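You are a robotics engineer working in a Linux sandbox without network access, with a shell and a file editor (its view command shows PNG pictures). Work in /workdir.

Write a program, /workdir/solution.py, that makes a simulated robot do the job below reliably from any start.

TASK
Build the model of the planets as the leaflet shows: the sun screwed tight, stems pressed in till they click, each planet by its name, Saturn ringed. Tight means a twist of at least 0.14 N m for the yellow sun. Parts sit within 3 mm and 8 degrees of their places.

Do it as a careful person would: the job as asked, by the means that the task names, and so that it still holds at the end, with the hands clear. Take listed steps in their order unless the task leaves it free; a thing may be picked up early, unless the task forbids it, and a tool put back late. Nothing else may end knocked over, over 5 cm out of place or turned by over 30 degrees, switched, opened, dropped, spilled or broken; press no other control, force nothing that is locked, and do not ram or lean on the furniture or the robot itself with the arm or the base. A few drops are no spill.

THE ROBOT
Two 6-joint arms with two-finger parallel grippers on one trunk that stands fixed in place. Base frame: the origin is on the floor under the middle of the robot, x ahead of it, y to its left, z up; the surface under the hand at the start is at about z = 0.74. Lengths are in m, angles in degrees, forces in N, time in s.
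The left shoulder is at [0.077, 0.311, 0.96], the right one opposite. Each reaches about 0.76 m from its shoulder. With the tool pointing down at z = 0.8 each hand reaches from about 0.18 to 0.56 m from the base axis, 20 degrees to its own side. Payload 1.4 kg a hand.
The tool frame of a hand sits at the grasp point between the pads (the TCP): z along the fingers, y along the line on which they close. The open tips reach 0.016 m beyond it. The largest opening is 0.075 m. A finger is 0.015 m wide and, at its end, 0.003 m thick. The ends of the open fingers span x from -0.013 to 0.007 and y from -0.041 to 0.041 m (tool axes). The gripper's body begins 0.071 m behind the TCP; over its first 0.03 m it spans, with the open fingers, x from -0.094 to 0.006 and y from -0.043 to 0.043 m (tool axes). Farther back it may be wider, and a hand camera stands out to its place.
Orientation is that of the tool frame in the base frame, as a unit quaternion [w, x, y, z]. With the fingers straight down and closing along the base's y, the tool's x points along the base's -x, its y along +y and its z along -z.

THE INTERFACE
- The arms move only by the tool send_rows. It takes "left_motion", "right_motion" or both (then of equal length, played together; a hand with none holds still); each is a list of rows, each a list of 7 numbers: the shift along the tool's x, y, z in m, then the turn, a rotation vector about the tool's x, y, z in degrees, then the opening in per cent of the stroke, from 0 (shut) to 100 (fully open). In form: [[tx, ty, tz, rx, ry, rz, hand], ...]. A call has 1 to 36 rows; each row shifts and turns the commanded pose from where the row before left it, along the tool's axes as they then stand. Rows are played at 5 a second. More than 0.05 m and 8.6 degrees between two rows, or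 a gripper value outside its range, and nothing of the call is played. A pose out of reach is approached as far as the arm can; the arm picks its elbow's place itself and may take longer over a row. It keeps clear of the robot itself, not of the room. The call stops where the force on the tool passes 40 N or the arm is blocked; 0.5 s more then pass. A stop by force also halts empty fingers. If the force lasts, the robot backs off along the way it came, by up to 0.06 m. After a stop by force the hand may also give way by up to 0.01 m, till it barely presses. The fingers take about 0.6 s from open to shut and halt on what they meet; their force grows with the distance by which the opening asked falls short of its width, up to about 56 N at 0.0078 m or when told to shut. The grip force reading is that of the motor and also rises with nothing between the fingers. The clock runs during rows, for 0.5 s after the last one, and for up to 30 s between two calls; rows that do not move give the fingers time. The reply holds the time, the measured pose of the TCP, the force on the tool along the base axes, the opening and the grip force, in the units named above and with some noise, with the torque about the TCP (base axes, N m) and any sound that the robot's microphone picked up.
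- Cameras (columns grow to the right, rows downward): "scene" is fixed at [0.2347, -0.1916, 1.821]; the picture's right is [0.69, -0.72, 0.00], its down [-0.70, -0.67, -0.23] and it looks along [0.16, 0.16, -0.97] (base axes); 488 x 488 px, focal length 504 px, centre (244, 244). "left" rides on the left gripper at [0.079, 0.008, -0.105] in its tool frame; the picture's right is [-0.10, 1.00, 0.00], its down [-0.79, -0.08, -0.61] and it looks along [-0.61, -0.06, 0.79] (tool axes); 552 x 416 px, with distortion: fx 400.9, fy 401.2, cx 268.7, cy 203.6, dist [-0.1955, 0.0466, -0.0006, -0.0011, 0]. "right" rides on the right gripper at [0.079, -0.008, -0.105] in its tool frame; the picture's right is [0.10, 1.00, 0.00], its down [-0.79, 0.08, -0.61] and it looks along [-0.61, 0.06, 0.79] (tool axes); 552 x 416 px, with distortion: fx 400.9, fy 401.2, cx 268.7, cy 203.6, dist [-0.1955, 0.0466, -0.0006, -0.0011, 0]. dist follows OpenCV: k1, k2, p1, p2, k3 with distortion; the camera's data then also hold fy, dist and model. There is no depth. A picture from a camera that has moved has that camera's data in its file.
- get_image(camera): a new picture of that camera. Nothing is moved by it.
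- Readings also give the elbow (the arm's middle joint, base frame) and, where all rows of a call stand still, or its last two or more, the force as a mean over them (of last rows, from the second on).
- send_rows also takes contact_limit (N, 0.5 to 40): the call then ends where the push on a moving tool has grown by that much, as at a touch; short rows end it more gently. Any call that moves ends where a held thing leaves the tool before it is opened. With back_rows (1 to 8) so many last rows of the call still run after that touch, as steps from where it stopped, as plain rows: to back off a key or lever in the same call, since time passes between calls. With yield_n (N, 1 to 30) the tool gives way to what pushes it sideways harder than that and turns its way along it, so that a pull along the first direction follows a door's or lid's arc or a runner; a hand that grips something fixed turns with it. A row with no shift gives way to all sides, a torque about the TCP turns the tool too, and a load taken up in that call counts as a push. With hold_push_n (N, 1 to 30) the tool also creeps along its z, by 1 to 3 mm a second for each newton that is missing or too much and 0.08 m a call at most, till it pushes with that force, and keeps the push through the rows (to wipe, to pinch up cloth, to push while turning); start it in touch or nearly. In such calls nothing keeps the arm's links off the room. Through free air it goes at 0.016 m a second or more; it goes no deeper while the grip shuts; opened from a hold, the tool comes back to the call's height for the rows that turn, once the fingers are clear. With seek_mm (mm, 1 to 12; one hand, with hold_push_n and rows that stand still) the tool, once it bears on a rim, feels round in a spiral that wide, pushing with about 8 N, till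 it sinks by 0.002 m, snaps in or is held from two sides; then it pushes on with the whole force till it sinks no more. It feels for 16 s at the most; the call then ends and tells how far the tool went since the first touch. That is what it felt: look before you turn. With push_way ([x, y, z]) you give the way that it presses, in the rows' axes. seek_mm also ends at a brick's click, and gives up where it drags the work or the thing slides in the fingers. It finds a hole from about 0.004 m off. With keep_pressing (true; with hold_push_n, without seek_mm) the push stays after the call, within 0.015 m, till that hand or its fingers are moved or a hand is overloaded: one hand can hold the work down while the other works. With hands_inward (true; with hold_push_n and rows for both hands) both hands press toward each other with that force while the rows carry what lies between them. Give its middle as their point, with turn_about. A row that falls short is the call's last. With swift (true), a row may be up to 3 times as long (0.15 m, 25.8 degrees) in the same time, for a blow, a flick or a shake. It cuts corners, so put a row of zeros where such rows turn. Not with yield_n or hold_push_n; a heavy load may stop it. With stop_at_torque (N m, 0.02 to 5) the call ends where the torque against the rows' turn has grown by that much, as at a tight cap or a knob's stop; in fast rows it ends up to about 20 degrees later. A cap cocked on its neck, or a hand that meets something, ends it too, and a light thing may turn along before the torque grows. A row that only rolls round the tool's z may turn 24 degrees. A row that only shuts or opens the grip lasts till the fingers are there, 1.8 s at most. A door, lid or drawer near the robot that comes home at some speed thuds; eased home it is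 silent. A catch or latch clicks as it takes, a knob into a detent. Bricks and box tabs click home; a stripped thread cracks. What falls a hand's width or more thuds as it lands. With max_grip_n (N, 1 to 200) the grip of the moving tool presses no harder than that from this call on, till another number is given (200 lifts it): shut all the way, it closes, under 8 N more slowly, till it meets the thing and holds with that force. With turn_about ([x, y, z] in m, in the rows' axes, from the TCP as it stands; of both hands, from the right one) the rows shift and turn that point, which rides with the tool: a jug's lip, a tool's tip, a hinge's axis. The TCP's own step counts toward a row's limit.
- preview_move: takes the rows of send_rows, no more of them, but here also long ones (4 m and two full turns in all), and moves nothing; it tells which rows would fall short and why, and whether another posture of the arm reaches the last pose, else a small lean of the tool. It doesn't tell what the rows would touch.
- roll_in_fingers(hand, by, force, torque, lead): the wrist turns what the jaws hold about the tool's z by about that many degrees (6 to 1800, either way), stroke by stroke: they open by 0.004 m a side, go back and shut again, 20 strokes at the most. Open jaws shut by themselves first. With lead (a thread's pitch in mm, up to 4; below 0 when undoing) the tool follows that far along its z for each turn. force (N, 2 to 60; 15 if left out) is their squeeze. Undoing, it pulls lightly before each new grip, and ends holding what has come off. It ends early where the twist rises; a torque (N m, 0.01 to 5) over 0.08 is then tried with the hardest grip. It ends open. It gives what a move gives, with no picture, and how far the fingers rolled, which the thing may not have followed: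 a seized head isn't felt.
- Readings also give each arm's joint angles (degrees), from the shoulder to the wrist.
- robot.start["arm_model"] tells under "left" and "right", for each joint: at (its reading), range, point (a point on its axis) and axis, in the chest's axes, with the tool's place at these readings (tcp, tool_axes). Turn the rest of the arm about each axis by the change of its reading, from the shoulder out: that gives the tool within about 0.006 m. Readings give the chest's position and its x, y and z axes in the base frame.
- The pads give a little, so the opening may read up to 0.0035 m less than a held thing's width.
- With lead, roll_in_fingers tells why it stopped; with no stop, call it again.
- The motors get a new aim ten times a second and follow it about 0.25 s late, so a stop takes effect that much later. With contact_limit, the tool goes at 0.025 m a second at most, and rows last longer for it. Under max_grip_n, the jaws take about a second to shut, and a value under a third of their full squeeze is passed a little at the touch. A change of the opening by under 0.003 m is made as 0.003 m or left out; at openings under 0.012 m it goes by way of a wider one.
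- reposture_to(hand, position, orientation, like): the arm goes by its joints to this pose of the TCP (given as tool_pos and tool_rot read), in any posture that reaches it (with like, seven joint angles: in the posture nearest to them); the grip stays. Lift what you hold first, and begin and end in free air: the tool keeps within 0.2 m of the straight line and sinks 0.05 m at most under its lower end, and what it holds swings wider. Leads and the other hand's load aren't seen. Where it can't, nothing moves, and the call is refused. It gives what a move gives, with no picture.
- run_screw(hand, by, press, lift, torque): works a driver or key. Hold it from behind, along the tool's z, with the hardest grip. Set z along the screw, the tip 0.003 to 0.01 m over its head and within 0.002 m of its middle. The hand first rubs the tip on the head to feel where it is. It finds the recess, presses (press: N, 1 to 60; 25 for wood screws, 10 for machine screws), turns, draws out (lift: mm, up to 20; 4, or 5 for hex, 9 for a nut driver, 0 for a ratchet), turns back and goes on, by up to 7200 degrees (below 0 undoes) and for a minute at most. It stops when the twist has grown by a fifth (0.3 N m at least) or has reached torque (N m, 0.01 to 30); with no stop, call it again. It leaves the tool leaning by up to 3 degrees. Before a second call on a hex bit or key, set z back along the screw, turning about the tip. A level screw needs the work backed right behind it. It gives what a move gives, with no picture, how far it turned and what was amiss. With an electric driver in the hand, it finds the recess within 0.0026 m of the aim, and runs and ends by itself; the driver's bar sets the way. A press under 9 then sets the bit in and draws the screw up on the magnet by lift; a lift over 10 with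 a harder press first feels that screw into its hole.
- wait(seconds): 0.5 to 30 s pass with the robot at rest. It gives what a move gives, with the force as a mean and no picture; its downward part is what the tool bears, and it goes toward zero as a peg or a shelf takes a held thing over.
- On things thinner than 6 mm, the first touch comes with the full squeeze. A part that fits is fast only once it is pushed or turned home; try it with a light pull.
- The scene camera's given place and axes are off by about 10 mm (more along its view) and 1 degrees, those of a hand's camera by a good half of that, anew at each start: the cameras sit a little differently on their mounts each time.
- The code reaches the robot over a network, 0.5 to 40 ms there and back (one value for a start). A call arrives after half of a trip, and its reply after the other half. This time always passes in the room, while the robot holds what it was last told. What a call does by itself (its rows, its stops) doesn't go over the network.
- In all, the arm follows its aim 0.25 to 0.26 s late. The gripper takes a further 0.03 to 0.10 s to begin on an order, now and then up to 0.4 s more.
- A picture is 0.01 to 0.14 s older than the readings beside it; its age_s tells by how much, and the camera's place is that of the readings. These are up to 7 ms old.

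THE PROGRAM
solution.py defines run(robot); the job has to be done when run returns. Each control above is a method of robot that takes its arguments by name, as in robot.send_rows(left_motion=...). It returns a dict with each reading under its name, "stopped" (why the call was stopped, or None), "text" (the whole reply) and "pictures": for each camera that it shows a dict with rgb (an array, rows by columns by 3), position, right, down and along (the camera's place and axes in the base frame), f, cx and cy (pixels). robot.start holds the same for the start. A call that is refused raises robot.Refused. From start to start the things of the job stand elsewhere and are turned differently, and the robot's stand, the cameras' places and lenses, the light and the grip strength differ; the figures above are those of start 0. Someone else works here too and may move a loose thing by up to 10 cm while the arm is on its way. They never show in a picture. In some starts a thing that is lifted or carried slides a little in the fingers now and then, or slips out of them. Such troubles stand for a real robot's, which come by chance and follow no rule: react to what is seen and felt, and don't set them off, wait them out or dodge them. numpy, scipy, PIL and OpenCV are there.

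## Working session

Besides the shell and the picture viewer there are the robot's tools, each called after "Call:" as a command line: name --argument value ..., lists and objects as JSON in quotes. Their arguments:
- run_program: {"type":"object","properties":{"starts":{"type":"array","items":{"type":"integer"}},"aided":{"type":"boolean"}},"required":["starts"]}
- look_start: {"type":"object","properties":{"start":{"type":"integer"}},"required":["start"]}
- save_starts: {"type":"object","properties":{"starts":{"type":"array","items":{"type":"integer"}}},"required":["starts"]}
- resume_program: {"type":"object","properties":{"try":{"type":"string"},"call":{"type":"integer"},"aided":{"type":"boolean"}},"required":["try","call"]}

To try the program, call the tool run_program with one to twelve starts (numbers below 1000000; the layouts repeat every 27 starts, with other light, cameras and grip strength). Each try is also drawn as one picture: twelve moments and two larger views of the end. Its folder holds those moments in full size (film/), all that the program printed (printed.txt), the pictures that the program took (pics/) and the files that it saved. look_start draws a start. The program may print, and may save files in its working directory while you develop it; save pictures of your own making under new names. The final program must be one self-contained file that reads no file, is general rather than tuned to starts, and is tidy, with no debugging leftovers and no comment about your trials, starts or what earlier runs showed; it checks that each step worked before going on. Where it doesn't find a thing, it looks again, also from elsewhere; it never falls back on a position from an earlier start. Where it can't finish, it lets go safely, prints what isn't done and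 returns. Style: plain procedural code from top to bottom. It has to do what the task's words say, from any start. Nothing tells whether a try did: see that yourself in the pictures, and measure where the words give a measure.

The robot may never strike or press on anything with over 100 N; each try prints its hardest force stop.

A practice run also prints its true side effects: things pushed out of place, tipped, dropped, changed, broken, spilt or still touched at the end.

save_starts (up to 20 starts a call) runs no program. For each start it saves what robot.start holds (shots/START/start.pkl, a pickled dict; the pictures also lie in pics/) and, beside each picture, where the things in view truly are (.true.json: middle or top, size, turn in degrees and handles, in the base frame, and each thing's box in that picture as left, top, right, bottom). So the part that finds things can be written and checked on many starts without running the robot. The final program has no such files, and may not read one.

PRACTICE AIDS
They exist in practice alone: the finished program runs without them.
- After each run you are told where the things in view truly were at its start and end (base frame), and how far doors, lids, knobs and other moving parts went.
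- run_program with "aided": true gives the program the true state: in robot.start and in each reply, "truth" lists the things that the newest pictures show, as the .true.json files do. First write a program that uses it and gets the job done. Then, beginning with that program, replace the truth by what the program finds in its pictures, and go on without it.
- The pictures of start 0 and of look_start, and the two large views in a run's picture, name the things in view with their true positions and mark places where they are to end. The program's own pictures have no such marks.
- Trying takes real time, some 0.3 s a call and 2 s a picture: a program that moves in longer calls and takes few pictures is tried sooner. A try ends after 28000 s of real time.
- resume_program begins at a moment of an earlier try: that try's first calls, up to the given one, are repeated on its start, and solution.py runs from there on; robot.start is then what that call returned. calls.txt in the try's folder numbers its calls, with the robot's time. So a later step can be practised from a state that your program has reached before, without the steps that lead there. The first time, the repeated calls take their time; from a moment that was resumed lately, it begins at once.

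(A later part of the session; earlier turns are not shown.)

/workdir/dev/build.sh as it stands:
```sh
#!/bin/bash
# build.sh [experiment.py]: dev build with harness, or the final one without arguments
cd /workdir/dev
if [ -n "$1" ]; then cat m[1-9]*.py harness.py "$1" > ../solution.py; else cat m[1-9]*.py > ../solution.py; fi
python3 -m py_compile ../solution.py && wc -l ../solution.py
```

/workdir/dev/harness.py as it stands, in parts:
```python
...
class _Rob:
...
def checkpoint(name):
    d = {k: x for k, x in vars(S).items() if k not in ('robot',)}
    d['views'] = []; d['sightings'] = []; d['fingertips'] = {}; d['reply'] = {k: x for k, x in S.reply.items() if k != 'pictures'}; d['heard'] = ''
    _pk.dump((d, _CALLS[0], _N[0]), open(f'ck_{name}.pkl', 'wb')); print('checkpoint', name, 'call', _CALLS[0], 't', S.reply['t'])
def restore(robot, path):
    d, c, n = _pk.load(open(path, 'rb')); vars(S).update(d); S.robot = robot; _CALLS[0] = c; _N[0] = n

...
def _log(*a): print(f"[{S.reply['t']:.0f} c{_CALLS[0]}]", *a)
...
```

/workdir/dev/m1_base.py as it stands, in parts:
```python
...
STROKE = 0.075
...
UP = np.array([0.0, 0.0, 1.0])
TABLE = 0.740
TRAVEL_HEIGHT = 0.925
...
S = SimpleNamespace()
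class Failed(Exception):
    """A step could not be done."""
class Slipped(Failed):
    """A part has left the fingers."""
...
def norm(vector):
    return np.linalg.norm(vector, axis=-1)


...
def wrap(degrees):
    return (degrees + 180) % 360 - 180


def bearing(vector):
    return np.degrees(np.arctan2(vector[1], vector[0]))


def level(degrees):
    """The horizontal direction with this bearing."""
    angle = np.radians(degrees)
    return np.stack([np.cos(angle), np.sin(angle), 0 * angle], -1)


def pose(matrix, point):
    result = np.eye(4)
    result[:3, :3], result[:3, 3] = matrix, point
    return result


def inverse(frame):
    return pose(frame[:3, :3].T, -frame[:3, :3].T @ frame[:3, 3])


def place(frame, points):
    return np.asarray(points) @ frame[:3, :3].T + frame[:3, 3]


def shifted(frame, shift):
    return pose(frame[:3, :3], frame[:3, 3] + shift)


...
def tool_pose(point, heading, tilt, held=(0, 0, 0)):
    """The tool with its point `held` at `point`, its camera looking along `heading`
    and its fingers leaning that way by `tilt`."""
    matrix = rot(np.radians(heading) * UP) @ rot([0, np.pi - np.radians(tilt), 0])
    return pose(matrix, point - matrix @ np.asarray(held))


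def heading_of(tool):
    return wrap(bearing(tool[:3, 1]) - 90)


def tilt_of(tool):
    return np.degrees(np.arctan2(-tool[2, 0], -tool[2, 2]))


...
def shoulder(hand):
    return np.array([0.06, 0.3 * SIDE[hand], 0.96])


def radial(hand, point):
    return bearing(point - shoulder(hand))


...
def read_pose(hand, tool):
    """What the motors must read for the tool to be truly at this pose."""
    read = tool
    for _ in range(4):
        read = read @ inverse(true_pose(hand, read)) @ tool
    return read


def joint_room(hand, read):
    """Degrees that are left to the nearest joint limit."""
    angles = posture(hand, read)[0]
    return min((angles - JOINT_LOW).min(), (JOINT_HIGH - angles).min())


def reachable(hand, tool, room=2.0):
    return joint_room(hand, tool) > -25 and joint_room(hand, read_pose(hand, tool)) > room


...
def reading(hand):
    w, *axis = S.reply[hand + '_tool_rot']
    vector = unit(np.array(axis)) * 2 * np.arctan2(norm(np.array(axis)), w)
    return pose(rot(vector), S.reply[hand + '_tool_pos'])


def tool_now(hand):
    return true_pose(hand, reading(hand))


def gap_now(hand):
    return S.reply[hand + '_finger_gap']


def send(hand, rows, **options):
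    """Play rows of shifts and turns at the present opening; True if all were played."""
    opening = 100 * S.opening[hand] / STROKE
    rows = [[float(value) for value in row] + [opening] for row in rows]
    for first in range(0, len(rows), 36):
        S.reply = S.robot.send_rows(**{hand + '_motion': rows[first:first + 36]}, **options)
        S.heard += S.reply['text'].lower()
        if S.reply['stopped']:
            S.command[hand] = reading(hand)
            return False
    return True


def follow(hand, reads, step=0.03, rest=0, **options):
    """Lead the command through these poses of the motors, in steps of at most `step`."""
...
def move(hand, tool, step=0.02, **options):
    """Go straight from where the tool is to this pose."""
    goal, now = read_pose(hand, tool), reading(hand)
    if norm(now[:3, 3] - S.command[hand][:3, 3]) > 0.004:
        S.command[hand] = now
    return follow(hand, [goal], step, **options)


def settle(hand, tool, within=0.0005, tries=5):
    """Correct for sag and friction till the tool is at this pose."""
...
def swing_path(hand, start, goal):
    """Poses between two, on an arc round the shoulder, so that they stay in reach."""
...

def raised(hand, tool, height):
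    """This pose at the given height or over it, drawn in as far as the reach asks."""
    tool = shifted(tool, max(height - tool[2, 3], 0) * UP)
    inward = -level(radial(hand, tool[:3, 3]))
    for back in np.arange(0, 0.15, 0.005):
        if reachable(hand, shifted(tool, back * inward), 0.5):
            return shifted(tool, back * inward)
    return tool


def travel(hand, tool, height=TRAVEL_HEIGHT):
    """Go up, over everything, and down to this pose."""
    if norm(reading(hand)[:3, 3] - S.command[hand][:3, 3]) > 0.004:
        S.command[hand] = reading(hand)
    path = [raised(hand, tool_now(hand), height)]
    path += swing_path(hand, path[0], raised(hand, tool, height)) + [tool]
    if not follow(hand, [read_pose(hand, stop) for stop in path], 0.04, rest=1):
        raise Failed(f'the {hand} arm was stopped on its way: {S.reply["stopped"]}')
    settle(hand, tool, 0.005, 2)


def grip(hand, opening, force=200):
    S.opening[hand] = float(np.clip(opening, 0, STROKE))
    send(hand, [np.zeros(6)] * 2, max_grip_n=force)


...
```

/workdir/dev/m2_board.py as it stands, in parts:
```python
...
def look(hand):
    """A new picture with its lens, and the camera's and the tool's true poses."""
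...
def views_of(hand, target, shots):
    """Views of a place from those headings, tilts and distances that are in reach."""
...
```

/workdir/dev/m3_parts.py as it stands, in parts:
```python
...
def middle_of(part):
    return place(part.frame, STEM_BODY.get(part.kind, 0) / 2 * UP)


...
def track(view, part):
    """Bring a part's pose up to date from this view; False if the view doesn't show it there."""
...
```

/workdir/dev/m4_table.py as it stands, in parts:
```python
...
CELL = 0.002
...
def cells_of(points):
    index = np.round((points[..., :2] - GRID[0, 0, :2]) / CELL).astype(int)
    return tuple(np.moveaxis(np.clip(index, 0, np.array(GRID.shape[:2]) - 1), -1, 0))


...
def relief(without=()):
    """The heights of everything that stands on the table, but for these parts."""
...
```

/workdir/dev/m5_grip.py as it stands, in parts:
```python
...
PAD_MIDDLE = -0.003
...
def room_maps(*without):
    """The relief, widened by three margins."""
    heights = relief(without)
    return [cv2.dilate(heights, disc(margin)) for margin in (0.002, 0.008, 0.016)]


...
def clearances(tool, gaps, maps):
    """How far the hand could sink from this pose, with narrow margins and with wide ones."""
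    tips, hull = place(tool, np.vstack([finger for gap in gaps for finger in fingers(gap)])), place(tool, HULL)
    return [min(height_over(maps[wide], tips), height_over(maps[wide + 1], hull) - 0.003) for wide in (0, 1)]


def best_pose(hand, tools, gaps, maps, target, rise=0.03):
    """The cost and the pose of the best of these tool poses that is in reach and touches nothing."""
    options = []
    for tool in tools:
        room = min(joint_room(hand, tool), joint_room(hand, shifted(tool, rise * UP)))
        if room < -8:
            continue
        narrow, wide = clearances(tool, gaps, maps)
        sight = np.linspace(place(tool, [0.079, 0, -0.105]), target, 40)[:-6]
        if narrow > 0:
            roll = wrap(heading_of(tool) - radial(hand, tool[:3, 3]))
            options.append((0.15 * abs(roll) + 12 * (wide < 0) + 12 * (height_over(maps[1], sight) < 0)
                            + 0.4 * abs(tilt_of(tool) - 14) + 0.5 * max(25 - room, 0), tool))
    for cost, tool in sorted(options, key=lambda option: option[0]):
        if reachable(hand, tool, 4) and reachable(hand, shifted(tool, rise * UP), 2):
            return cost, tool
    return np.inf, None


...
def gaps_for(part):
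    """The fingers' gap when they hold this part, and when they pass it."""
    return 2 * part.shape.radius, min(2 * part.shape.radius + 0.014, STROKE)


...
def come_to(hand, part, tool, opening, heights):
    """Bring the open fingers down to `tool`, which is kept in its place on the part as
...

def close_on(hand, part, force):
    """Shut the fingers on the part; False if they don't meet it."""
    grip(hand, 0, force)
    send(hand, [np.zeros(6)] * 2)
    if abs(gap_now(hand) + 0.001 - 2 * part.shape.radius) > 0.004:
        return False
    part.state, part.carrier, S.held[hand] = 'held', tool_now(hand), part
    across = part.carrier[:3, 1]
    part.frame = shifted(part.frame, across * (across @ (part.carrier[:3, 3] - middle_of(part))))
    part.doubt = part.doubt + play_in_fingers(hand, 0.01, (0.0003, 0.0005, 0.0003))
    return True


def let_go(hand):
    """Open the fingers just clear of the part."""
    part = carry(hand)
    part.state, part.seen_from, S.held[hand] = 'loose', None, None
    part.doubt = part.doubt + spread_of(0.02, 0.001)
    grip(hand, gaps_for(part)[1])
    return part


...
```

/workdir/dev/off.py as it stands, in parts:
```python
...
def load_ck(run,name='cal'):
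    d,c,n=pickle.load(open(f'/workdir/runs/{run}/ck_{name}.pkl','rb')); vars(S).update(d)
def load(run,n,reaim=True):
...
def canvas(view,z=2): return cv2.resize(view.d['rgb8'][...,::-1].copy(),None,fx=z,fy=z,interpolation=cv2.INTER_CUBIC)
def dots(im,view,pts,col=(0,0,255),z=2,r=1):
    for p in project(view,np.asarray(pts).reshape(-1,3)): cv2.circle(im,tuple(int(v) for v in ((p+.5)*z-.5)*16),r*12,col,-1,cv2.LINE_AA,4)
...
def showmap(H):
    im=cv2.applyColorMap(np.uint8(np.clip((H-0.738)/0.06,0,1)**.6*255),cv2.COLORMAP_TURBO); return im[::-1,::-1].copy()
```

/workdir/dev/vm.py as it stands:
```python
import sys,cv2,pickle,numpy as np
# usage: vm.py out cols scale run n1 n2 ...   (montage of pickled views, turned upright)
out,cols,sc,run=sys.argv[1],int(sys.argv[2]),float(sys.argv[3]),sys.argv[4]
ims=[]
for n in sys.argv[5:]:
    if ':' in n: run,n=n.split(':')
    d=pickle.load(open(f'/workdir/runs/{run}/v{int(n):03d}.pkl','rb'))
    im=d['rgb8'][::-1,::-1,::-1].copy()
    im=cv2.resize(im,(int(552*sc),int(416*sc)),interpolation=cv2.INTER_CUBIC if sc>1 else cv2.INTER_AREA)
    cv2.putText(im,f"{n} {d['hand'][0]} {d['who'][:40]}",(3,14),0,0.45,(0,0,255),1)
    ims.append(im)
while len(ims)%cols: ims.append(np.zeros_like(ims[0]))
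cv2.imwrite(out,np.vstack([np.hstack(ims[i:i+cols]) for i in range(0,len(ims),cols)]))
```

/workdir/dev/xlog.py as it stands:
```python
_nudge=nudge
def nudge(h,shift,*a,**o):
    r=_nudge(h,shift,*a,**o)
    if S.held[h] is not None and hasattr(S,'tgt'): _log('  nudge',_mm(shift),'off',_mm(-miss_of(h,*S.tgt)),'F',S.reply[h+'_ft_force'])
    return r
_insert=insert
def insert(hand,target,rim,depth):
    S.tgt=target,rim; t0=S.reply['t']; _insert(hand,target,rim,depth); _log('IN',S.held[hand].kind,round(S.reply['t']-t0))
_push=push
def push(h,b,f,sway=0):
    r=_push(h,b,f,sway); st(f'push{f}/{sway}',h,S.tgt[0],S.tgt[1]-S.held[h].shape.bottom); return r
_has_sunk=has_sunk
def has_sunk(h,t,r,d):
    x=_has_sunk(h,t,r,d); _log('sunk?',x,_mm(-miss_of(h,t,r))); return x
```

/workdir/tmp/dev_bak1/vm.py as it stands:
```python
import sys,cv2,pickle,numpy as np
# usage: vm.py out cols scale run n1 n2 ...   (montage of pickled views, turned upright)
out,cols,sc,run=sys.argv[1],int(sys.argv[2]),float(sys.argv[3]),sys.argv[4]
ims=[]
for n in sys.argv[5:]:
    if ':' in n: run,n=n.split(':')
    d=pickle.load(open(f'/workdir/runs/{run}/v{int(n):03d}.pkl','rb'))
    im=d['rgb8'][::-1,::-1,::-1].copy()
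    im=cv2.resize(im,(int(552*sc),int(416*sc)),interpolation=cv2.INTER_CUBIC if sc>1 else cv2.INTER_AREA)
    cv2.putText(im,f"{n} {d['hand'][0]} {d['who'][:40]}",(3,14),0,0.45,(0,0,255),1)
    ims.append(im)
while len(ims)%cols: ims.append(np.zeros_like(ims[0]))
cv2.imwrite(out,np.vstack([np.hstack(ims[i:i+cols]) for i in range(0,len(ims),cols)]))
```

```bash
cd /workdir/dev; python3 - <<'E'
s=open('m1_base.py').read()
old=s[s.index('def raised(hand'):s.index('def grip(hand')]
new='''def raised(hand, tool, height):
    """This pose at the given height or over it, drawn in as far as the reach asks."""
    tool = shifted(tool, max(height - tool[2, 3], 0) * UP)
    inward = -level(radial(hand, tool[:3, 3]))
    for back in np.arange(0, 0.15, 0.005):
        if reachable(hand, shifted(tool, back * inward), 4):
            return shifted(tool, back * inward)
    return tool


def travel(hand, tool, height=TRAVEL_HEIGHT):
    """Go up, over everything, and down to this pose."""
    for _ in range(3):
        if norm(reading(hand)[:3, 3] - S.command[hand][:3, 3]) > 0.004:
            S.command[hand] = reading(hand)
        start = raised(hand, tool_now(hand), height)
        path = [start] + [raised(hand, stop, 0) for stop in swing_path(hand, start, raised(hand, tool, height))]
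        if not follow(hand, [read_pose(hand, stop) for stop in path + [tool]], 0.04, rest=1):
            break
        if norm(tool_now(hand)[:3, 3] - tool[:3, 3]) < 0.025:
            return settle(hand, tool, 0.005, 2)
    raise Failed(f'the {hand} arm did not get through: {S.reply["stopped"] or "out of reach"}')


'''
s=s.replace(old,new)
s=s.replace('''        if S.reply['stopped']:
            S.command[hand] = reading(hand)
            return False
    return True
''','''        if S.reply['stopped']:
            S.command[hand] = reading(hand)
            return False
    return True
''')
open('m1_base.py','w').write(s)
E
cat > m6_lying.py <<'E'
# -------------------------------------------------------------- a lying stem

def tip_hold(tilt):
    """The point of the tool that holds the axis of a lying stem, with the fingertips just off the floor."""
    return np.array([PAD_MIDDLE + 0.00015 * tilt, 0, 0.011 + 0.00009 * abs(tilt)])


def slant_pick(hand, point, heading, maps):
    """The pose that takes a lying stem at this point of its axis, leaning toward its foot; or None."""
    tools = [tool_pose(point, heading, tilt, tip_hold(tilt)) for tilt in (20, 15)]
    return best_pose(hand, tools, (0.012, 0.026), maps, point)[1]


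def clear_spot(hand, stem):
    """A place on the bare table where this stem, laid across the arm's way, can be taken from both ends."""
    maps = room_maps(stem)
    free = ndimage.distance_transform_edt(maps[0] < TABLE + 0.002) * CELL
    spots = [shoulder(hand) * [1, 1, 0] + reach * level(angle) + (TABLE + 0.006) * UP
             for reach in np.arange(0.26, 0.43, 0.02) for angle in range(-70, 71, 5)]
    spots.sort(key=lambda spot: 0.1 * norm(spot - middle_of(stem)) - min(free[cells_of(spot)], 0.08))
    for spot in spots:
        if free[cells_of(spot)] > 0.04 and all(
                slant_pick(hand, spot, radial(hand, spot) + side, maps) is not None for side in (-90, 90)):
            return spot
    raise Failed('there is no clear place for the loose stem')


def lay_out(hand, stem):
    """Move a lying stem to a clear place. It is taken across its body or, by a rim, end to end."""
    middle, maps, plans = middle_of(stem), room_maps(stem), []
    for turn, width in ((0, 0.012), (90, stem.shape.top - stem.shape.bottom)):
        tools = [tool_pose(middle, bearing(stem.frame[:3, 2]) + turn + flip, tilt, tip_hold(tilt))
                 for flip in (0, 180) for tilt in (-10, 0, 10, 20)]
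        cost, tool = best_pose(hand, tools, (width, width + 0.012), maps, middle, liked_tilt=0)
        plans.append((cost + 0.3 * turn, turn, width, tool))
    _, turn, width, tool = min(plans, key=lambda plan: plan[0])
    if tool is None or width > 0.06:
        raise Failed('the loose stem cannot be taken where it lies')
    spot = clear_spot(hand, stem)
    if not (come_to(hand, stem, tool, width + 0.012, (0.05, 0.02)) and close_on(hand, stem, 20, width)):
        raise Slipped('the loose stem was missed')
    rise(hand, 0.03)
    roll = (90 - turn) * np.sign(wrap(heading_of(tool) - radial(hand, middle)))
    tool = tool_pose(spot + 0.001 * UP, radial(hand, spot) + roll, tilt_of(tool), tip_hold(tilt_of(tool)))
    travel(hand, shifted(tool, 0.015 * UP))
    move(hand, tool, 0.004)
    settle(hand, tool, 0.0015, 3)
    let_go(hand, width)
    rise(hand, 0.03)


E
python3 - <<'E'
s=open('/workdir/dev/m5_grip.py').read()
s=s.replace("def best_pose(hand, tools, gaps, maps, target, rise=0.03):","def best_pose(hand, tools, gaps, maps, target, liked_tilt=14):")
s=s.replace("joint_room(hand, shifted(tool, rise * UP)))","joint_room(hand, shifted(tool, 0.03 * UP)))").replace("reachable(hand, shifted(tool, rise * UP), 2)","reachable(hand, shifted(tool, 0.03 * UP), 2)")
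s=s.replace("abs(tilt_of(tool) - 14)","abs(tilt_of(tool) - liked_tilt)")
s=s.replace('''def close_on(hand, part, force):''','''def close_on(hand, part, force, width=None):''')
s=s.replace('''    if abs(gap_now(hand) + 0.001 - 2 * part.shape.radius) > 0.004:''','''    if abs(gap_now(hand) + 0.001 - (width or 2 * part.shape.radius)) > 0.004:''')
s=s.replace('''def let_go(hand):''','''def let_go(hand, width=None):''').replace('''    grip(hand, gaps_for(part)[1])
    return part''','''    grip(hand, (width or 2 * part.shape.radius) + 0.014)
    return part''')
open('/workdir/dev/m5_grip.py','w').write(s)
E
cat > x11.py <<'E'
def run(robot):
    restore(_Rob(robot),'/workdir/runs/023_start3/ck_stemJupiter.pkl')
    hand='left'; stem=[p for p in S.parts if p.kind=='short' and p.state=='loose'][0]
    _log(stem.frame)
    global rise
    _rise=rise
    def rise(h,x):
        r=_rise(h,x); look(h); return r
    lay_out(hand,stem); checkpoint('laid')
    m=middle_of(stem); S.opening[hand]=STROKE; S.clear_height=0.77
    for v in views_of(hand,m,[(0,0,0.2),(0,-15,0.16),(0,0,0.15),(0,20,0.15),(30,0,0.15),(-30,0,0.15),(85,0,0.15),(-85,0,0.15)]):
        track(v,stem)
    checkpoint('seen')
E
cat xlib.py xlog.py x11.py > /tmp/x.py; ./build.sh /tmp/x.py
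```

```text
1917 ../solution.py
```

Call:
resume_program --try "023_start3" --call 1097

```text
start 3: the program crashed; ended at 1223 s after 0 calls; force stops 0; side effects: none; picture: runs/025_start3/film.png
truly, at the start (base frame, m): planet board middle [0.515, 0.083, 0.77], turned -84.0 degrees; grey planet middle [0.513, -0.276, 0.754], turned -89.0 degrees; cream planet middle [0.447, -0.197, 0.757], turned -89.0 degrees; blue planet middle [0.581, -0.274, 0.757], turned -89.0 degrees; red planet middle [0.512, -0.196, 0.755], turned -89.0 degrees; orange planet middle [0.652, -0.193, 0.766], turned -89.0 degrees; planet ring middle [0.632, 0.41, 0.755], turned -90.0 degrees; beige planet middle [0.653, -0.273, 0.762], turned -89.0 degrees; teal planet middle [0.448, -0.277, 0.76], turned -89.0 degrees; purple planet middle [0.58, -0.194, 0.759], turned -89.0 degrees; short silver stem middle [0.391, 0.317, 0.749], turned 156.0 degrees; long gold stem middle [0.435, 0.4, 0.786], turned -90.0 degrees; short silver stem middle [0.48, 0.33, 0.771], turned -90.0 degrees; long gold stem middle [0.48, 0.4, 0.786], turned -90.0 degrees; short silver stem middle [0.525, 0.33, 0.771], turned -90.0 degrees; long gold stem middle [0.525, 0.4, 0.786], turned -90.0 degrees
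truly, at the end (base frame, m): planet board middle [0.399, 0.041, 0.77], turned -47.0 degrees; grey planet middle [0.513, -0.276, 0.754], turned -89.0 degrees; cream planet middle [0.447, -0.197, 0.757], turned -89.0 degrees; blue planet middle [0.581, -0.274, 0.757], turned -89.0 degrees; red planet middle [0.512, -0.196, 0.755], turned -89.0 degrees; orange planet middle [0.652, -0.193, 0.766], turned -89.0 degrees; beige planet middle [0.653, -0.273, 0.762], turned -89.0 degrees; teal planet middle [0.448, -0.277, 0.76], turned -89.0 degrees; purple planet middle [0.58, -0.194, 0.759], turned -89.0 degrees; short silver stem middle [0.39, 0.317, 0.749], turned 175.0 degrees; long gold stem middle [0.395, 0.112, 0.79], turned -132.0 degrees; short silver stem middle [0.317, 0.071, 0.775], turned -140.0 degrees; long gold stem middle [0.432, 0.072, 0.79], turned -135.0 degrees; short silver stem middle [0.352, 0.033, 0.775], turned -136.0 degrees; long gold stem middle [0.48, 0.02, 0.79], turned -135.0 degrees; short silver stem middle [0.397, -0.015, 0.775], turned -138.0 degrees
[1223 c1097] [[ 0.4699  0.6054 -0.6424  0.4082]
 [ 0.5611  0.3569  0.7469  0.3006]
 [ 0.6814 -0.7114 -0.172   0.7517]
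 [ 0.      0.      0.      1.    ]]
Traceback (most recent call last):
  File "solution.py", line 1913, in run
    lay_out(hand,stem); checkpoint('laid')
    ~~~~~~~^^^^^^^^^^^
  File "solution.py", line 1682, in lay_out
    raise Failed('the loose stem cannot be taken where it lies')
<run_path>.Failed: the loose stem cannot be taken where it lies
```

```bash
cd /workdir/dev; cat > /tmp/t.py <<'E'
exec(open('/workdir/dev/off.py').read())
load_ck('023_start3','stemJupiter')
hand='left'; stem=[p for p in S.parts if p.kind=='short' and p.state=='loose'][0]
middle,maps=middle_of(stem),room_maps(stem); print(middle,place(inverse(S.tray),middle))
for turn,width in ((0,.012),(90,.048)):
  for flip in (0,180):
    for tilt in (-10,0,10,20):
        t=tool_pose(middle,bearing(stem.frame[:3,2])+turn+flip,tilt,tip_hold(tilt))
        print(turn,flip,tilt,round(joint_room(hand,t)),np.round(clearances(t,(width,width+.012),maps),4))
H=relief([stem]); im=showmap(H); c=cells_of(middle); print(c,H.shape)
v=load('023_start3',197); im2=canvas(v); dots(im2,v,place(stem.frame,stem.shape.skin[::5]))
im=cv2.resize(im,None,fx=2,fy=2,interpolation=cv2.INTER_NEAREST); cv2.imwrite('/workdir/tmp/a.png',im)
E
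python3 /tmp/t.py; python3 vm.py /workdir/tmp/b.png 2 1.5 023_start3 197 252
```

```text
[0.3985 0.3118 0.7491] [-0.1495 -0.0533 -0.0079]
0 0 -10 -1 [-0.0056 -0.011 ]
0 0 0 -5 [-0.0069 -0.0069]
0 0 10 -10 [-0.0071 -0.0071]
0 0 20 -15 [-0.0066 -0.0066]
0 180 -10 44 [-0.0069 -0.0069]
0 180 0 54 [-0.0069 -0.0069]
0 180 10 58 [-0.0058 -0.0071]
0 180 20 51 [-0.0041 -0.0066]
90 0 -10 -15 [-0.0069 -0.0069]
90 0 0 -19 [-0.0069 -0.0069]
90 0 10 -23 [-0.0071 -0.0071]
90 0 20 -27 [-0.0066 -0.0066]
90 180 -10 41 [-0.0069 -0.0069]
90 180 0 53 [-0.0069 -0.0069]
90 180 10 58 [-0.0071 -0.0071]
90 180 20 49 [-0.0066 -0.0066]
(np.int64(149), np.int64(486)) (350, 680)
```

View /workdir/tmp/a.png

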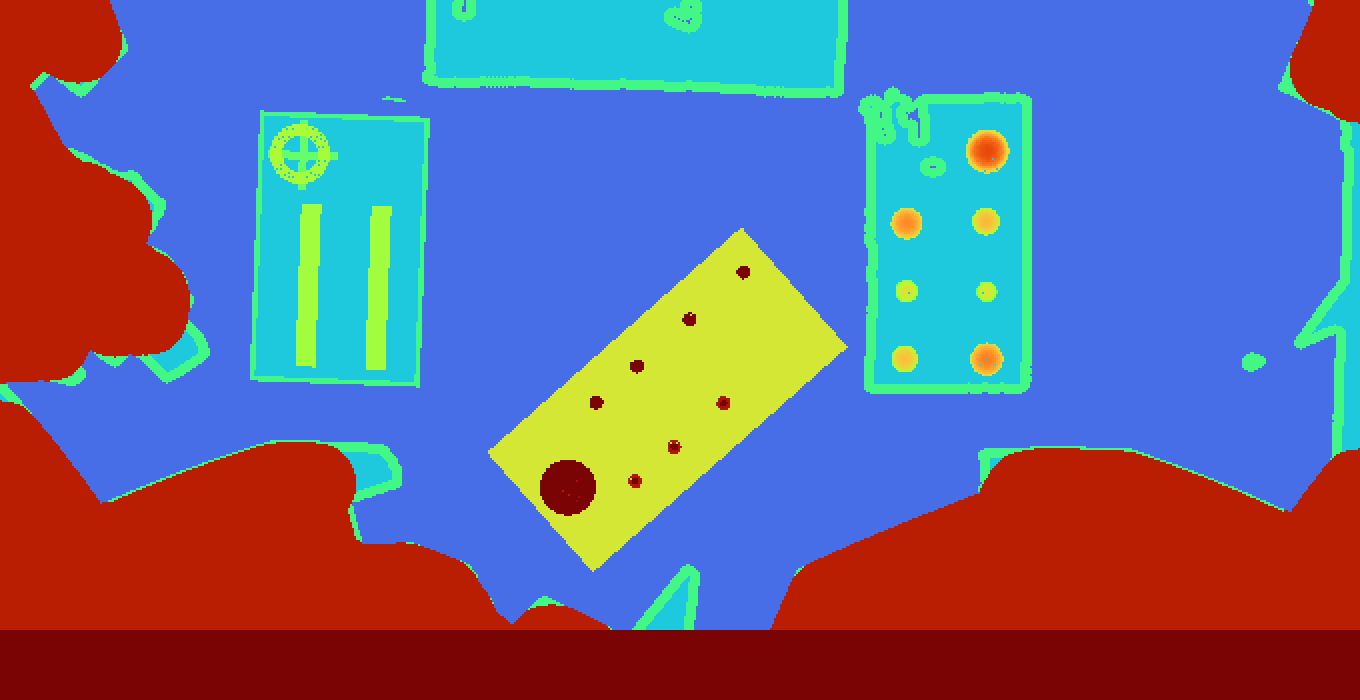

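```bash
cd /workdir/dev && ls -la && wc -l m*.py && cat build.sh && cat m1_base.py
```

```text
total 240
drwxr-xr-x 3 agent agent  4096 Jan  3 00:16 .
drwxr-xr-x 9 agent agent  4096 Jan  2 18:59 ..
drwxr-xr-x 2 agent agent  4096 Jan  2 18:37 __pycache__
-rw-r--r-- 1 agent agent  5827 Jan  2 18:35 ba0.py
-rw-r--r-- 1 agent agent  2259 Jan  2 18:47 ba1.py
-rwxr-xr-x 1 agent agent   287 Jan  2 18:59 build.sh
-rw-r--r-- 1 agent agent  2208 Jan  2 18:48 cal.py
-rw-r--r-- 1 agent agent  1868 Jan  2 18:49 cal2.py
-rw-r--r-- 1 agent agent  1004 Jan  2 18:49 cal3.py
-rw-r--r-- 1 agent agent   722 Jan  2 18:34 cam.py
-rw-r--r-- 1 agent agent   634 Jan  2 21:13 crop.py
-rw-r--r-- 1 agent agent  3417 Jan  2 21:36 harness.py
-rw-r--r-- 1 agent agent  1742 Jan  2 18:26 kin.py
-rw-r--r-- 1 agent agent 14221 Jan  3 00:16 m1_base.py
-rw-r--r-- 1 agent agent 18979 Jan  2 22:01 m2_board.py
-rw-r--r-- 1 agent agent 15693 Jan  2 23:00 m3_parts.py
-rw-r--r-- 1 agent agent  8372 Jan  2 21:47 m4_table.py
-rw-r--r-- 1 agent agent 12013 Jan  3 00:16 m5_grip.py
-rw-r--r-- 1 agent agent  4177 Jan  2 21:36 m6_drag.py
-rw-r--r-- 1 agent agent  2684 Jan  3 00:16 m6_lying.py
-rw-r--r-- 1 agent agent  2410 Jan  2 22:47 m7_build.py
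-rw-r--r-- 1 agent agent  1724 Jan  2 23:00 m8_begin.py
-rw-r--r-- 1 agent agent   575 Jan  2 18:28 mont.py
-rw-r--r-- 1 agent agent  2624 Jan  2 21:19 off.py
-rw-r--r-- 1 agent agent  5072 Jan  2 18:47 trk.py
-rw-r--r-- 1 agent agent   727 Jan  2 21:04 vm.py
-rw-r--r-- 1 agent agent   354 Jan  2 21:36 x1.py
-rw-r--r-- 1 agent agent   178 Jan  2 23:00 x10.py
-rw-r--r-- 1 agent agent   568 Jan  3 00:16 x11.py
-rw-r--r-- 1 agent agent  1428 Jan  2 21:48 x2.py
-rw-r--r-- 1 agent agent  1028 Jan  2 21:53 x3.py
-rw-r--r-- 1 agent agent   673 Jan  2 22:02 x4.py
-rw-r--r-- 1 agent agent   442 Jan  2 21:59 x5.py
-rw-r--r-- 1 agent agent  1764 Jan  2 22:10 x6.py
-rw-r--r-- 1 agent agent  1133 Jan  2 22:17 x7.py
-rw-r--r-- 1 agent agent  1719 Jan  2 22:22 x8.py
-rw-r--r-- 1 agent agent  1027 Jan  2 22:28 x9.py
-rw-r--r-- 1 agent agent   745 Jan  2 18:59 x_survey.py
-rw-r--r-- 1 agent agent  1648 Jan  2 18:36 xbase.py
-rw-r--r-- 1 agent agent  1838 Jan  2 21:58 xlib.py
-rw-r--r-- 1 agent agent   640 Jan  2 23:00 xlog.py
  387 m1_base.py
  400 m2_board.py
  294 m3_parts.py
  179 m4_table.py
  292 m5_grip.py
   92 m6_drag.py
   51 m6_lying.py
   66 m7_build.py
   44 m8_begin.py
   12 mont.py
 1817 total
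#!/bin/bash
# build.sh [experiment.py]: dev build with harness, or the final one without arguments
cd /workdir/dev
if [ -n "$1" ]; then cat m[1-9]*.py harness.py "$1" > ../solution.py; else cat m[1-9]*.py > ../solution.py; fi
python3 -m py_compile ../solution.py && wc -l ../solution.py
"""Build the model of the planets as its leaflet shows.

The hands first calibrate themselves on the printed board, and draw the board into
reach by its post. Then follow the leaflet's steps: the sun, the long stems, the short
stems, the planets of the long stems, Saturn's ring, the planets of the short stems.
Every part is measured in the hand cameras before it is taken, in the fingers, and in
its place. Lengths are in metres, poses are 4 x 4 matrices in the base frame.
"""
from itertools import product
from types import SimpleNamespace

import cv2
import numpy as np
from scipy import ndimage

# ------------------------------------------------------------------ the robot

HANDS = ('left', 'right')
SIDE = {'left': 1, 'right': -1}
STROKE = 0.075
UPPER_ARM, FOREARM, WRIST, ELBOW_BEND = 0.264, 0.2522, 0.0738, 13.76
WRIST_IN_TOOL = np.array([-0.044, 0.0, -0.166])
JOINT_LOW = np.array([-148.0, -88, 18, -88, 2, -118])
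JOINT_HIGH = np.array([173.0, 118, 175, 88, 178, 118])
STIFFNESS = np.array([80.0, 80, 80, 10, 10, 10])
UP = np.array([0.0, 0.0, 1.0])
TABLE = 0.740
TRAVEL_HEIGHT = 0.925

# Spread of an arm's errors: joint zeros, place and lean of its base, link lengths,
# turn and shift of its camera.
ERROR_SPREAD = np.repeat([0.04, 0.008, 0.01, 0.003, 0.008, 0.006], [6, 3, 3, 3, 3, 3])

# -------------------------------------------------------------------- the kit

BOARD_TOP = 0.762
BOARD_HALF = np.array([0.17, 0.08])
POST = np.array([-0.132, 0.0, 0.0])
POST_SHOULDER = 0.030
HOLES = {
    'Mercury': (-0.078, -0.040), 'Venus': (-0.055, 0.045),
    'Earth': (-0.026, -0.040), 'Mars': (0.0, 0.045),
    'Jupiter': (0.040, -0.040), 'Saturn': (0.070, 0.045),
    'Uranus': (0.115, -0.040), 'Neptune': (0.142, 0.045),
}
HOLE_RIM = 0.00575
ROWS = {'long': ('Venus', 'Mars', 'Saturn', 'Neptune'), 'short': ('Mercury', 'Earth', 'Jupiter', 'Uranus')}
STEM_BODY = {'long': 0.060, 'short': 0.030}

# Radius, depth of the flat bottom under the middle, and tint of each ball. A tint is
# log(red / green) and log(blue / green), less those of the table, and their tolerances.
BALLS = {
    'sun': (0.027, 0.025, (0.0, -1.1, 0.25, 0.7)),
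    'Mercury': (0.0095, 0.0075, (-0.17, 0.23, 0.11, 0.11)),
    'Venus': (0.0125, 0.0105, (-0.15, 0.05, 0.12, 0.15)),
    'Earth': (0.013, 0.011, (-0.85, 0.62, 0.4, 0.25)),
    'Mars': (0.0105, 0.0085, (0.7, -0.02, 0.35, 0.25)),
    'Jupiter': (0.022, 0.021, (0.18, -0.25, 0.2, 0.2)),
    'Saturn': (0.018, 0.017, (-0.03, -0.17, 0.11, 0.14)),
    'Uranus': (0.0155, 0.0145, (-0.9, 0.22, 0.45, 0.15)),
    'Neptune': (0.015, 0.014, (0.13, 1.07, 0.25, 0.45)),
}
TINTS = {'wood': (0, 0, 0.08, 0.1), 'tray': (-0.2, 0.29, 0.1, 0.13), 'ring': (-0.14, 0.1, 0.12, 0.16),
         'long': (0.03, -0.43, 0.18, 0.3), 'short': (-0.16, 0.22, 0.12, 0.16)}

# The tray of the stems, in its own frame.
TRAY_FLOOR, TRAY_RIM, RACK_TOP = 0.745, 0.751, 0.757
TRAY_HALF = np.array([0.135, 0.085])
RACKS = {'long': 0.03, 'short': -0.04}
RACK_HOLES = (-0.105, -0.06, -0.015, 0.03)
RING_SEAT, SUN_SEAT = np.array([0.092, 0.04]), np.array([0.095, -0.047])

S = SimpleNamespace()


class Failed(Exception):
    """A step could not be done."""


class Slipped(Failed):
    """A part has left the fingers."""


# ------------------------------------------------------------------- geometry

def rot(vector):
    return cv2.Rodrigues(np.asarray(vector, float))[0]


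def rotvec(matrix):
    axis = np.array([matrix[2, 1] - matrix[1, 2], matrix[0, 2] - matrix[2, 0],
                     matrix[1, 0] - matrix[0, 1]]) / 2
    return axis / max(norm(axis), 1e-12) * np.arctan2(norm(axis), (np.trace(matrix[:3, :3]) - 1) / 2)


def norm(vector):
    return np.linalg.norm(vector, axis=-1)


def unit(vector):
    return vector / np.maximum(norm(vector), 1e-12)[..., None]


def wrap(degrees):
    return (degrees + 180) % 360 - 180


def bearing(vector):
    return np.degrees(np.arctan2(vector[1], vector[0]))


def level(degrees):
    """The horizontal direction with this bearing."""
    angle = np.radians(degrees)
    return np.stack([np.cos(angle), np.sin(angle), 0 * angle], -1)


def pose(matrix, point):
    result = np.eye(4)
    result[:3, :3], result[:3, 3] = matrix, point
    return result


def inverse(frame):
    return pose(frame[:3, :3].T, -frame[:3, :3].T @ frame[:3, 3])


def place(frame, points):
    return np.asarray(points) @ frame[:3, :3].T + frame[:3, 3]


def shifted(frame, shift):
    return pose(frame[:3, :3], frame[:3, 3] + shift)


def turned(frame, vector, pivot):
    matrix = rot(vector)
    return pose(matrix, pivot - matrix @ pivot) @ frame


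def flat_pose(x, y, yaw, height=BOARD_TOP):
    """The frame of something that lies flat at this place."""
    return pose(rot(np.radians(yaw) * UP), [x, y, height])


def axis_pose(point, axis):
    """A frame at `point` with its z along `axis`."""
    normal = np.cross(UP, axis)
    return pose(rot(unit(normal + [1e-12, 0, 0]) * np.arctan2(norm(normal), axis[2])), point)


def lean_of(frame):
    return np.degrees(np.arccos(np.clip(frame[2, 2], -1, 1)))


def tool_pose(point, heading, tilt, held=(0, 0, 0)):
    """The tool with its point `held` at `point`, its camera looking along `heading`
    and its fingers leaning that way by `tilt`."""
    matrix = rot(np.radians(heading) * UP) @ rot([0, np.pi - np.radians(tilt), 0])
    return pose(matrix, point - matrix @ np.asarray(held))


def heading_of(tool):
    return wrap(bearing(tool[:3, 1]) - 90)


def tilt_of(tool):
    return np.degrees(np.arctan2(-tool[2, 0], -tool[2, 2]))


def solve(residuals, start, spread, scale=np.inf, steps=3):
    """Robust least squares for unknowns that lie within `spread` of zero.
    Returns them, their residuals and their covariance."""
    x = np.array(start, float)
    for _ in range(steps):
        now = residuals(x)
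        slope = np.array([(residuals(x + 1e-6 * e) - now) * 1e6 for e in np.eye(len(x))]).T
        weight = 1 / (1 + (now / scale) ** 2)
        normal = slope.T @ (slope * weight[:, None]) + np.diag(1 / spread ** 2)
        x -= np.linalg.solve(normal, slope.T @ (weight * now) + x / spread ** 2)
    return x, residuals(x), np.linalg.inv(normal)


# ----------------------------------------------------------------- kinematics

def shoulder(hand):
    return np.array([0.06, 0.3 * SIDE[hand], 0.96])


def radial(hand, point):
    return bearing(point - shoulder(hand))


def posture(hand, tool):
    """Joint angles, joint axes and points on these axes; the elbow is straight
    where the pose is out of reach."""
    base, x_axis, z_axis = shoulder(hand), tool[:3, 0], tool[:3, 2]
    wrist = place(tool, WRIST_IN_TOOL)
    yaw = radial(hand, wrist)
    out, across = level(yaw), level(yaw + 90)
    pitch = np.arctan2(z_axis @ out, z_axis[2]) % (2 * np.pi)
    neck = wrist - WRIST * (np.sin(pitch) * out + np.cos(pitch) * UP)
    top = base + 0.02 * out
    span = neck - top
    cosine = (span @ span - UPPER_ARM ** 2 - FOREARM ** 2) / (2 * UPPER_ARM * FOREARM)
    bend = np.arccos(np.clip(cosine, -1, 1))
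    lift = np.arctan2(span @ out, span[2]) - np.arctan2(
        FOREARM * np.sin(bend), UPPER_ARM + FOREARM * np.cos(bend))
    elbow = top + UPPER_ARM * (np.sin(lift) * out + np.cos(lift) * UP)
    pivot = np.cos(pitch) * out - np.sin(pitch) * UP
    swing = np.arcsin(np.clip(z_axis @ across, -1, 1))
    roll = np.arctan2(-pivot @ tool[:3, 1], pivot @ x_axis)
    angles = np.degrees([0, lift, bend, pitch - lift - bend, SIDE[hand] * swing, -SIDE[hand] * roll])
    angles += [-SIDE[hand] * yaw, 0, ELBOW_BEND - 100 * max(cosine - 1, 0), -ELBOW_BEND, 90, 0]
    return angles, (UP, across, across, across, pivot, z_axis), (base, top, elbow, neck, wrist, wrist)


def true_pose(hand, read, errors=None):
    """Where the tool truly is when the motors read this pose."""
    errors = S.errors[hand] if errors is None else errors
    _, axes, points = posture(hand, read)
    links = np.array([unit(points[2] - points[1]), unit(points[3] - points[2]), axes[1]])
    tool = shifted(read, errors[12:15] @ links)
    for joint in range(5, -1, -1):
        tool = turned(tool, errors[joint] * axes[joint], points[joint])
    return shifted(turned(tool, errors[9:12], points[0]), errors[6:9])


def read_pose(hand, tool):
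    """What the motors must read for the tool to be truly at this pose."""
    read = tool
    for _ in range(4):
        read = read @ inverse(true_pose(hand, read)) @ tool
    return read


def joint_room(hand, read):
    """Degrees that are left to the nearest joint limit."""
    angles = posture(hand, read)[0]
    return min((angles - JOINT_LOW).min(), (JOINT_HIGH - angles).min())


def reachable(hand, tool, room=2.0):
    return joint_room(hand, tool) > -25 and joint_room(hand, read_pose(hand, tool)) > room


def bent(hand, read, angles):
    """This pose after the joints have turned on by these angles."""
    _, axes, points = posture(hand, read)
    for joint in range(5, -1, -1):
        read = turned(read, angles[joint] * axes[joint], points[joint])
    return read


def pushing(hand, read, force, point):
    """The command under which the soft joints, held at this pose, exert this force at this point."""
    _, axes, points = posture(hand, read)
    return bent(hand, read, (np.cross(point - np.array(points), force) * axes).sum(1) / STIFFNESS)


def camera_mount(hand, errors):
    return S.mount[hand] @ pose(rot(errors[15:18]), errors[18:21])


# --------------------------------------------------------------------- motion

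def reading(hand):
    w, *axis = S.reply[hand + '_tool_rot']
    vector = unit(np.array(axis)) * 2 * np.arctan2(norm(np.array(axis)), w)
    return pose(rot(vector), S.reply[hand + '_tool_pos'])


def tool_now(hand):
    return true_pose(hand, reading(hand))


def gap_now(hand):
    return S.reply[hand + '_finger_gap']


def send(hand, rows, **options):
    """Play rows of shifts and turns at the present opening; True if all were played."""
    opening = 100 * S.opening[hand] / STROKE
    rows = [[float(value) for value in row] + [opening] for row in rows]
    for first in range(0, len(rows), 36):
        S.reply = S.robot.send_rows(**{hand + '_motion': rows[first:first + 36]}, **options)
        S.heard += S.reply['text'].lower()
        if S.reply['stopped']:
            S.command[hand] = reading(hand)
            return False
    return True


def follow(hand, reads, step=0.03, rest=0, **options):
    """Lead the command through these poses of the motors, in steps of at most `step`."""
    rows, last = [], S.command[hand]
    for goal in reads:
        shift, turn = goal[:3, 3] - last[:3, 3], rotvec(last[:3, :3].T @ goal[:3, :3])
        count = 1 + int(max(norm(shift) / step, np.degrees(norm(turn)) / 7))
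        for index in range(count):
            axes = last[:3, :3] @ rot(turn * index / count)
            rows.append(np.r_[axes.T @ shift, np.degrees(turn)] / count)
        last = goal
    S.command[hand] = last
    return send(hand, rows + [np.zeros(6)] * rest, **options)


def nudge(hand, shift, step=0.01, **options):
    return follow(hand, [shifted(S.command[hand], np.asarray(shift))], step, **options)


def move(hand, tool, step=0.02, **options):
    """Go straight from where the tool is to this pose."""
    goal, now = read_pose(hand, tool), reading(hand)
    if norm(now[:3, 3] - S.command[hand][:3, 3]) > 0.004:
        S.command[hand] = now
    return follow(hand, [goal], step, **options)


def settle(hand, tool, within=0.0005, tries=5):
    """Correct for sag and friction till the tool is at this pose."""
    goal = read_pose(hand, tool)
    for _ in range(tries):
        now, command = reading(hand), S.command[hand]
        shift, turn = goal[:3, 3] - now[:3, 3], rotvec(goal[:3, :3] @ now[:3, :3].T)
        if norm(shift) < within and np.degrees(norm(turn)) < 1.0:
            return
        if not follow(hand, [shifted(turned(command, turn, command[:3, 3]), shift)], 0.01):
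            return


def swing_path(hand, start, goal):
    """Poses between two, on an arc round the shoulder, so that they stay in reach."""
    def polar(tool):
        yaw = radial(hand, tool[:3, 3])
        return np.array([yaw, norm((tool[:3, 3] - shoulder(hand))[:2]), tool[2, 3],
                         wrap(heading_of(tool) - yaw), tilt_of(tool)])
    first, last = polar(start), polar(goal)
    count = 1 + int(np.max(np.abs(last - first) / [3.2, 0.028, 0.028, 4.5, 5]))
    path = []
    for yaw, radius, height, roll, tilt in np.linspace(first, last, count + 1)[1:-1]:
        point = shoulder(hand) + radius * level(yaw)
        path.append(tool_pose(np.r_[point[:2], height], yaw + roll, tilt))
    return path + [goal]


def raised(hand, tool, height):
    """This pose at the given height or over it, drawn in as far as the reach asks."""
    tool = shifted(tool, max(height - tool[2, 3], 0) * UP)
    inward = -level(radial(hand, tool[:3, 3]))
    for back in np.arange(0, 0.15, 0.005):
        if reachable(hand, shifted(tool, back * inward), 4):
            return shifted(tool, back * inward)
    return tool


def travel(hand, tool, height=TRAVEL_HEIGHT):
    """Go up, over everything, and down to this pose."""
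    for _ in range(3):
        if norm(reading(hand)[:3, 3] - S.command[hand][:3, 3]) > 0.004:
            S.command[hand] = reading(hand)
        start = raised(hand, tool_now(hand), height)
        path = [start] + [raised(hand, stop, 0) for stop in swing_path(hand, start, raised(hand, tool, height))]
        if not follow(hand, [read_pose(hand, stop) for stop in path + [tool]], 0.04, rest=1):
            break
        if norm(tool_now(hand)[:3, 3] - tool[:3, 3]) < 0.025:
            return settle(hand, tool, 0.005, 2)
    raise Failed(f'the {hand} arm did not get through: {S.reply["stopped"] or "out of reach"}')


def grip(hand, opening, force=200):
    S.opening[hand] = float(np.clip(opening, 0, STROKE))
    send(hand, [np.zeros(6)] * 2, max_grip_n=force)


def park(hand):
    rest = np.array([0.27, 0.46 * SIDE[hand], 0.95])
    if norm(tool_now(hand)[:3, 3] - rest) > 0.03:
        travel(hand, tool_pose(rest, 15 * SIDE[hand], 5))


def use(hand):
    """Make room for this hand."""
    park('right' if hand == 'left' else 'left')
```

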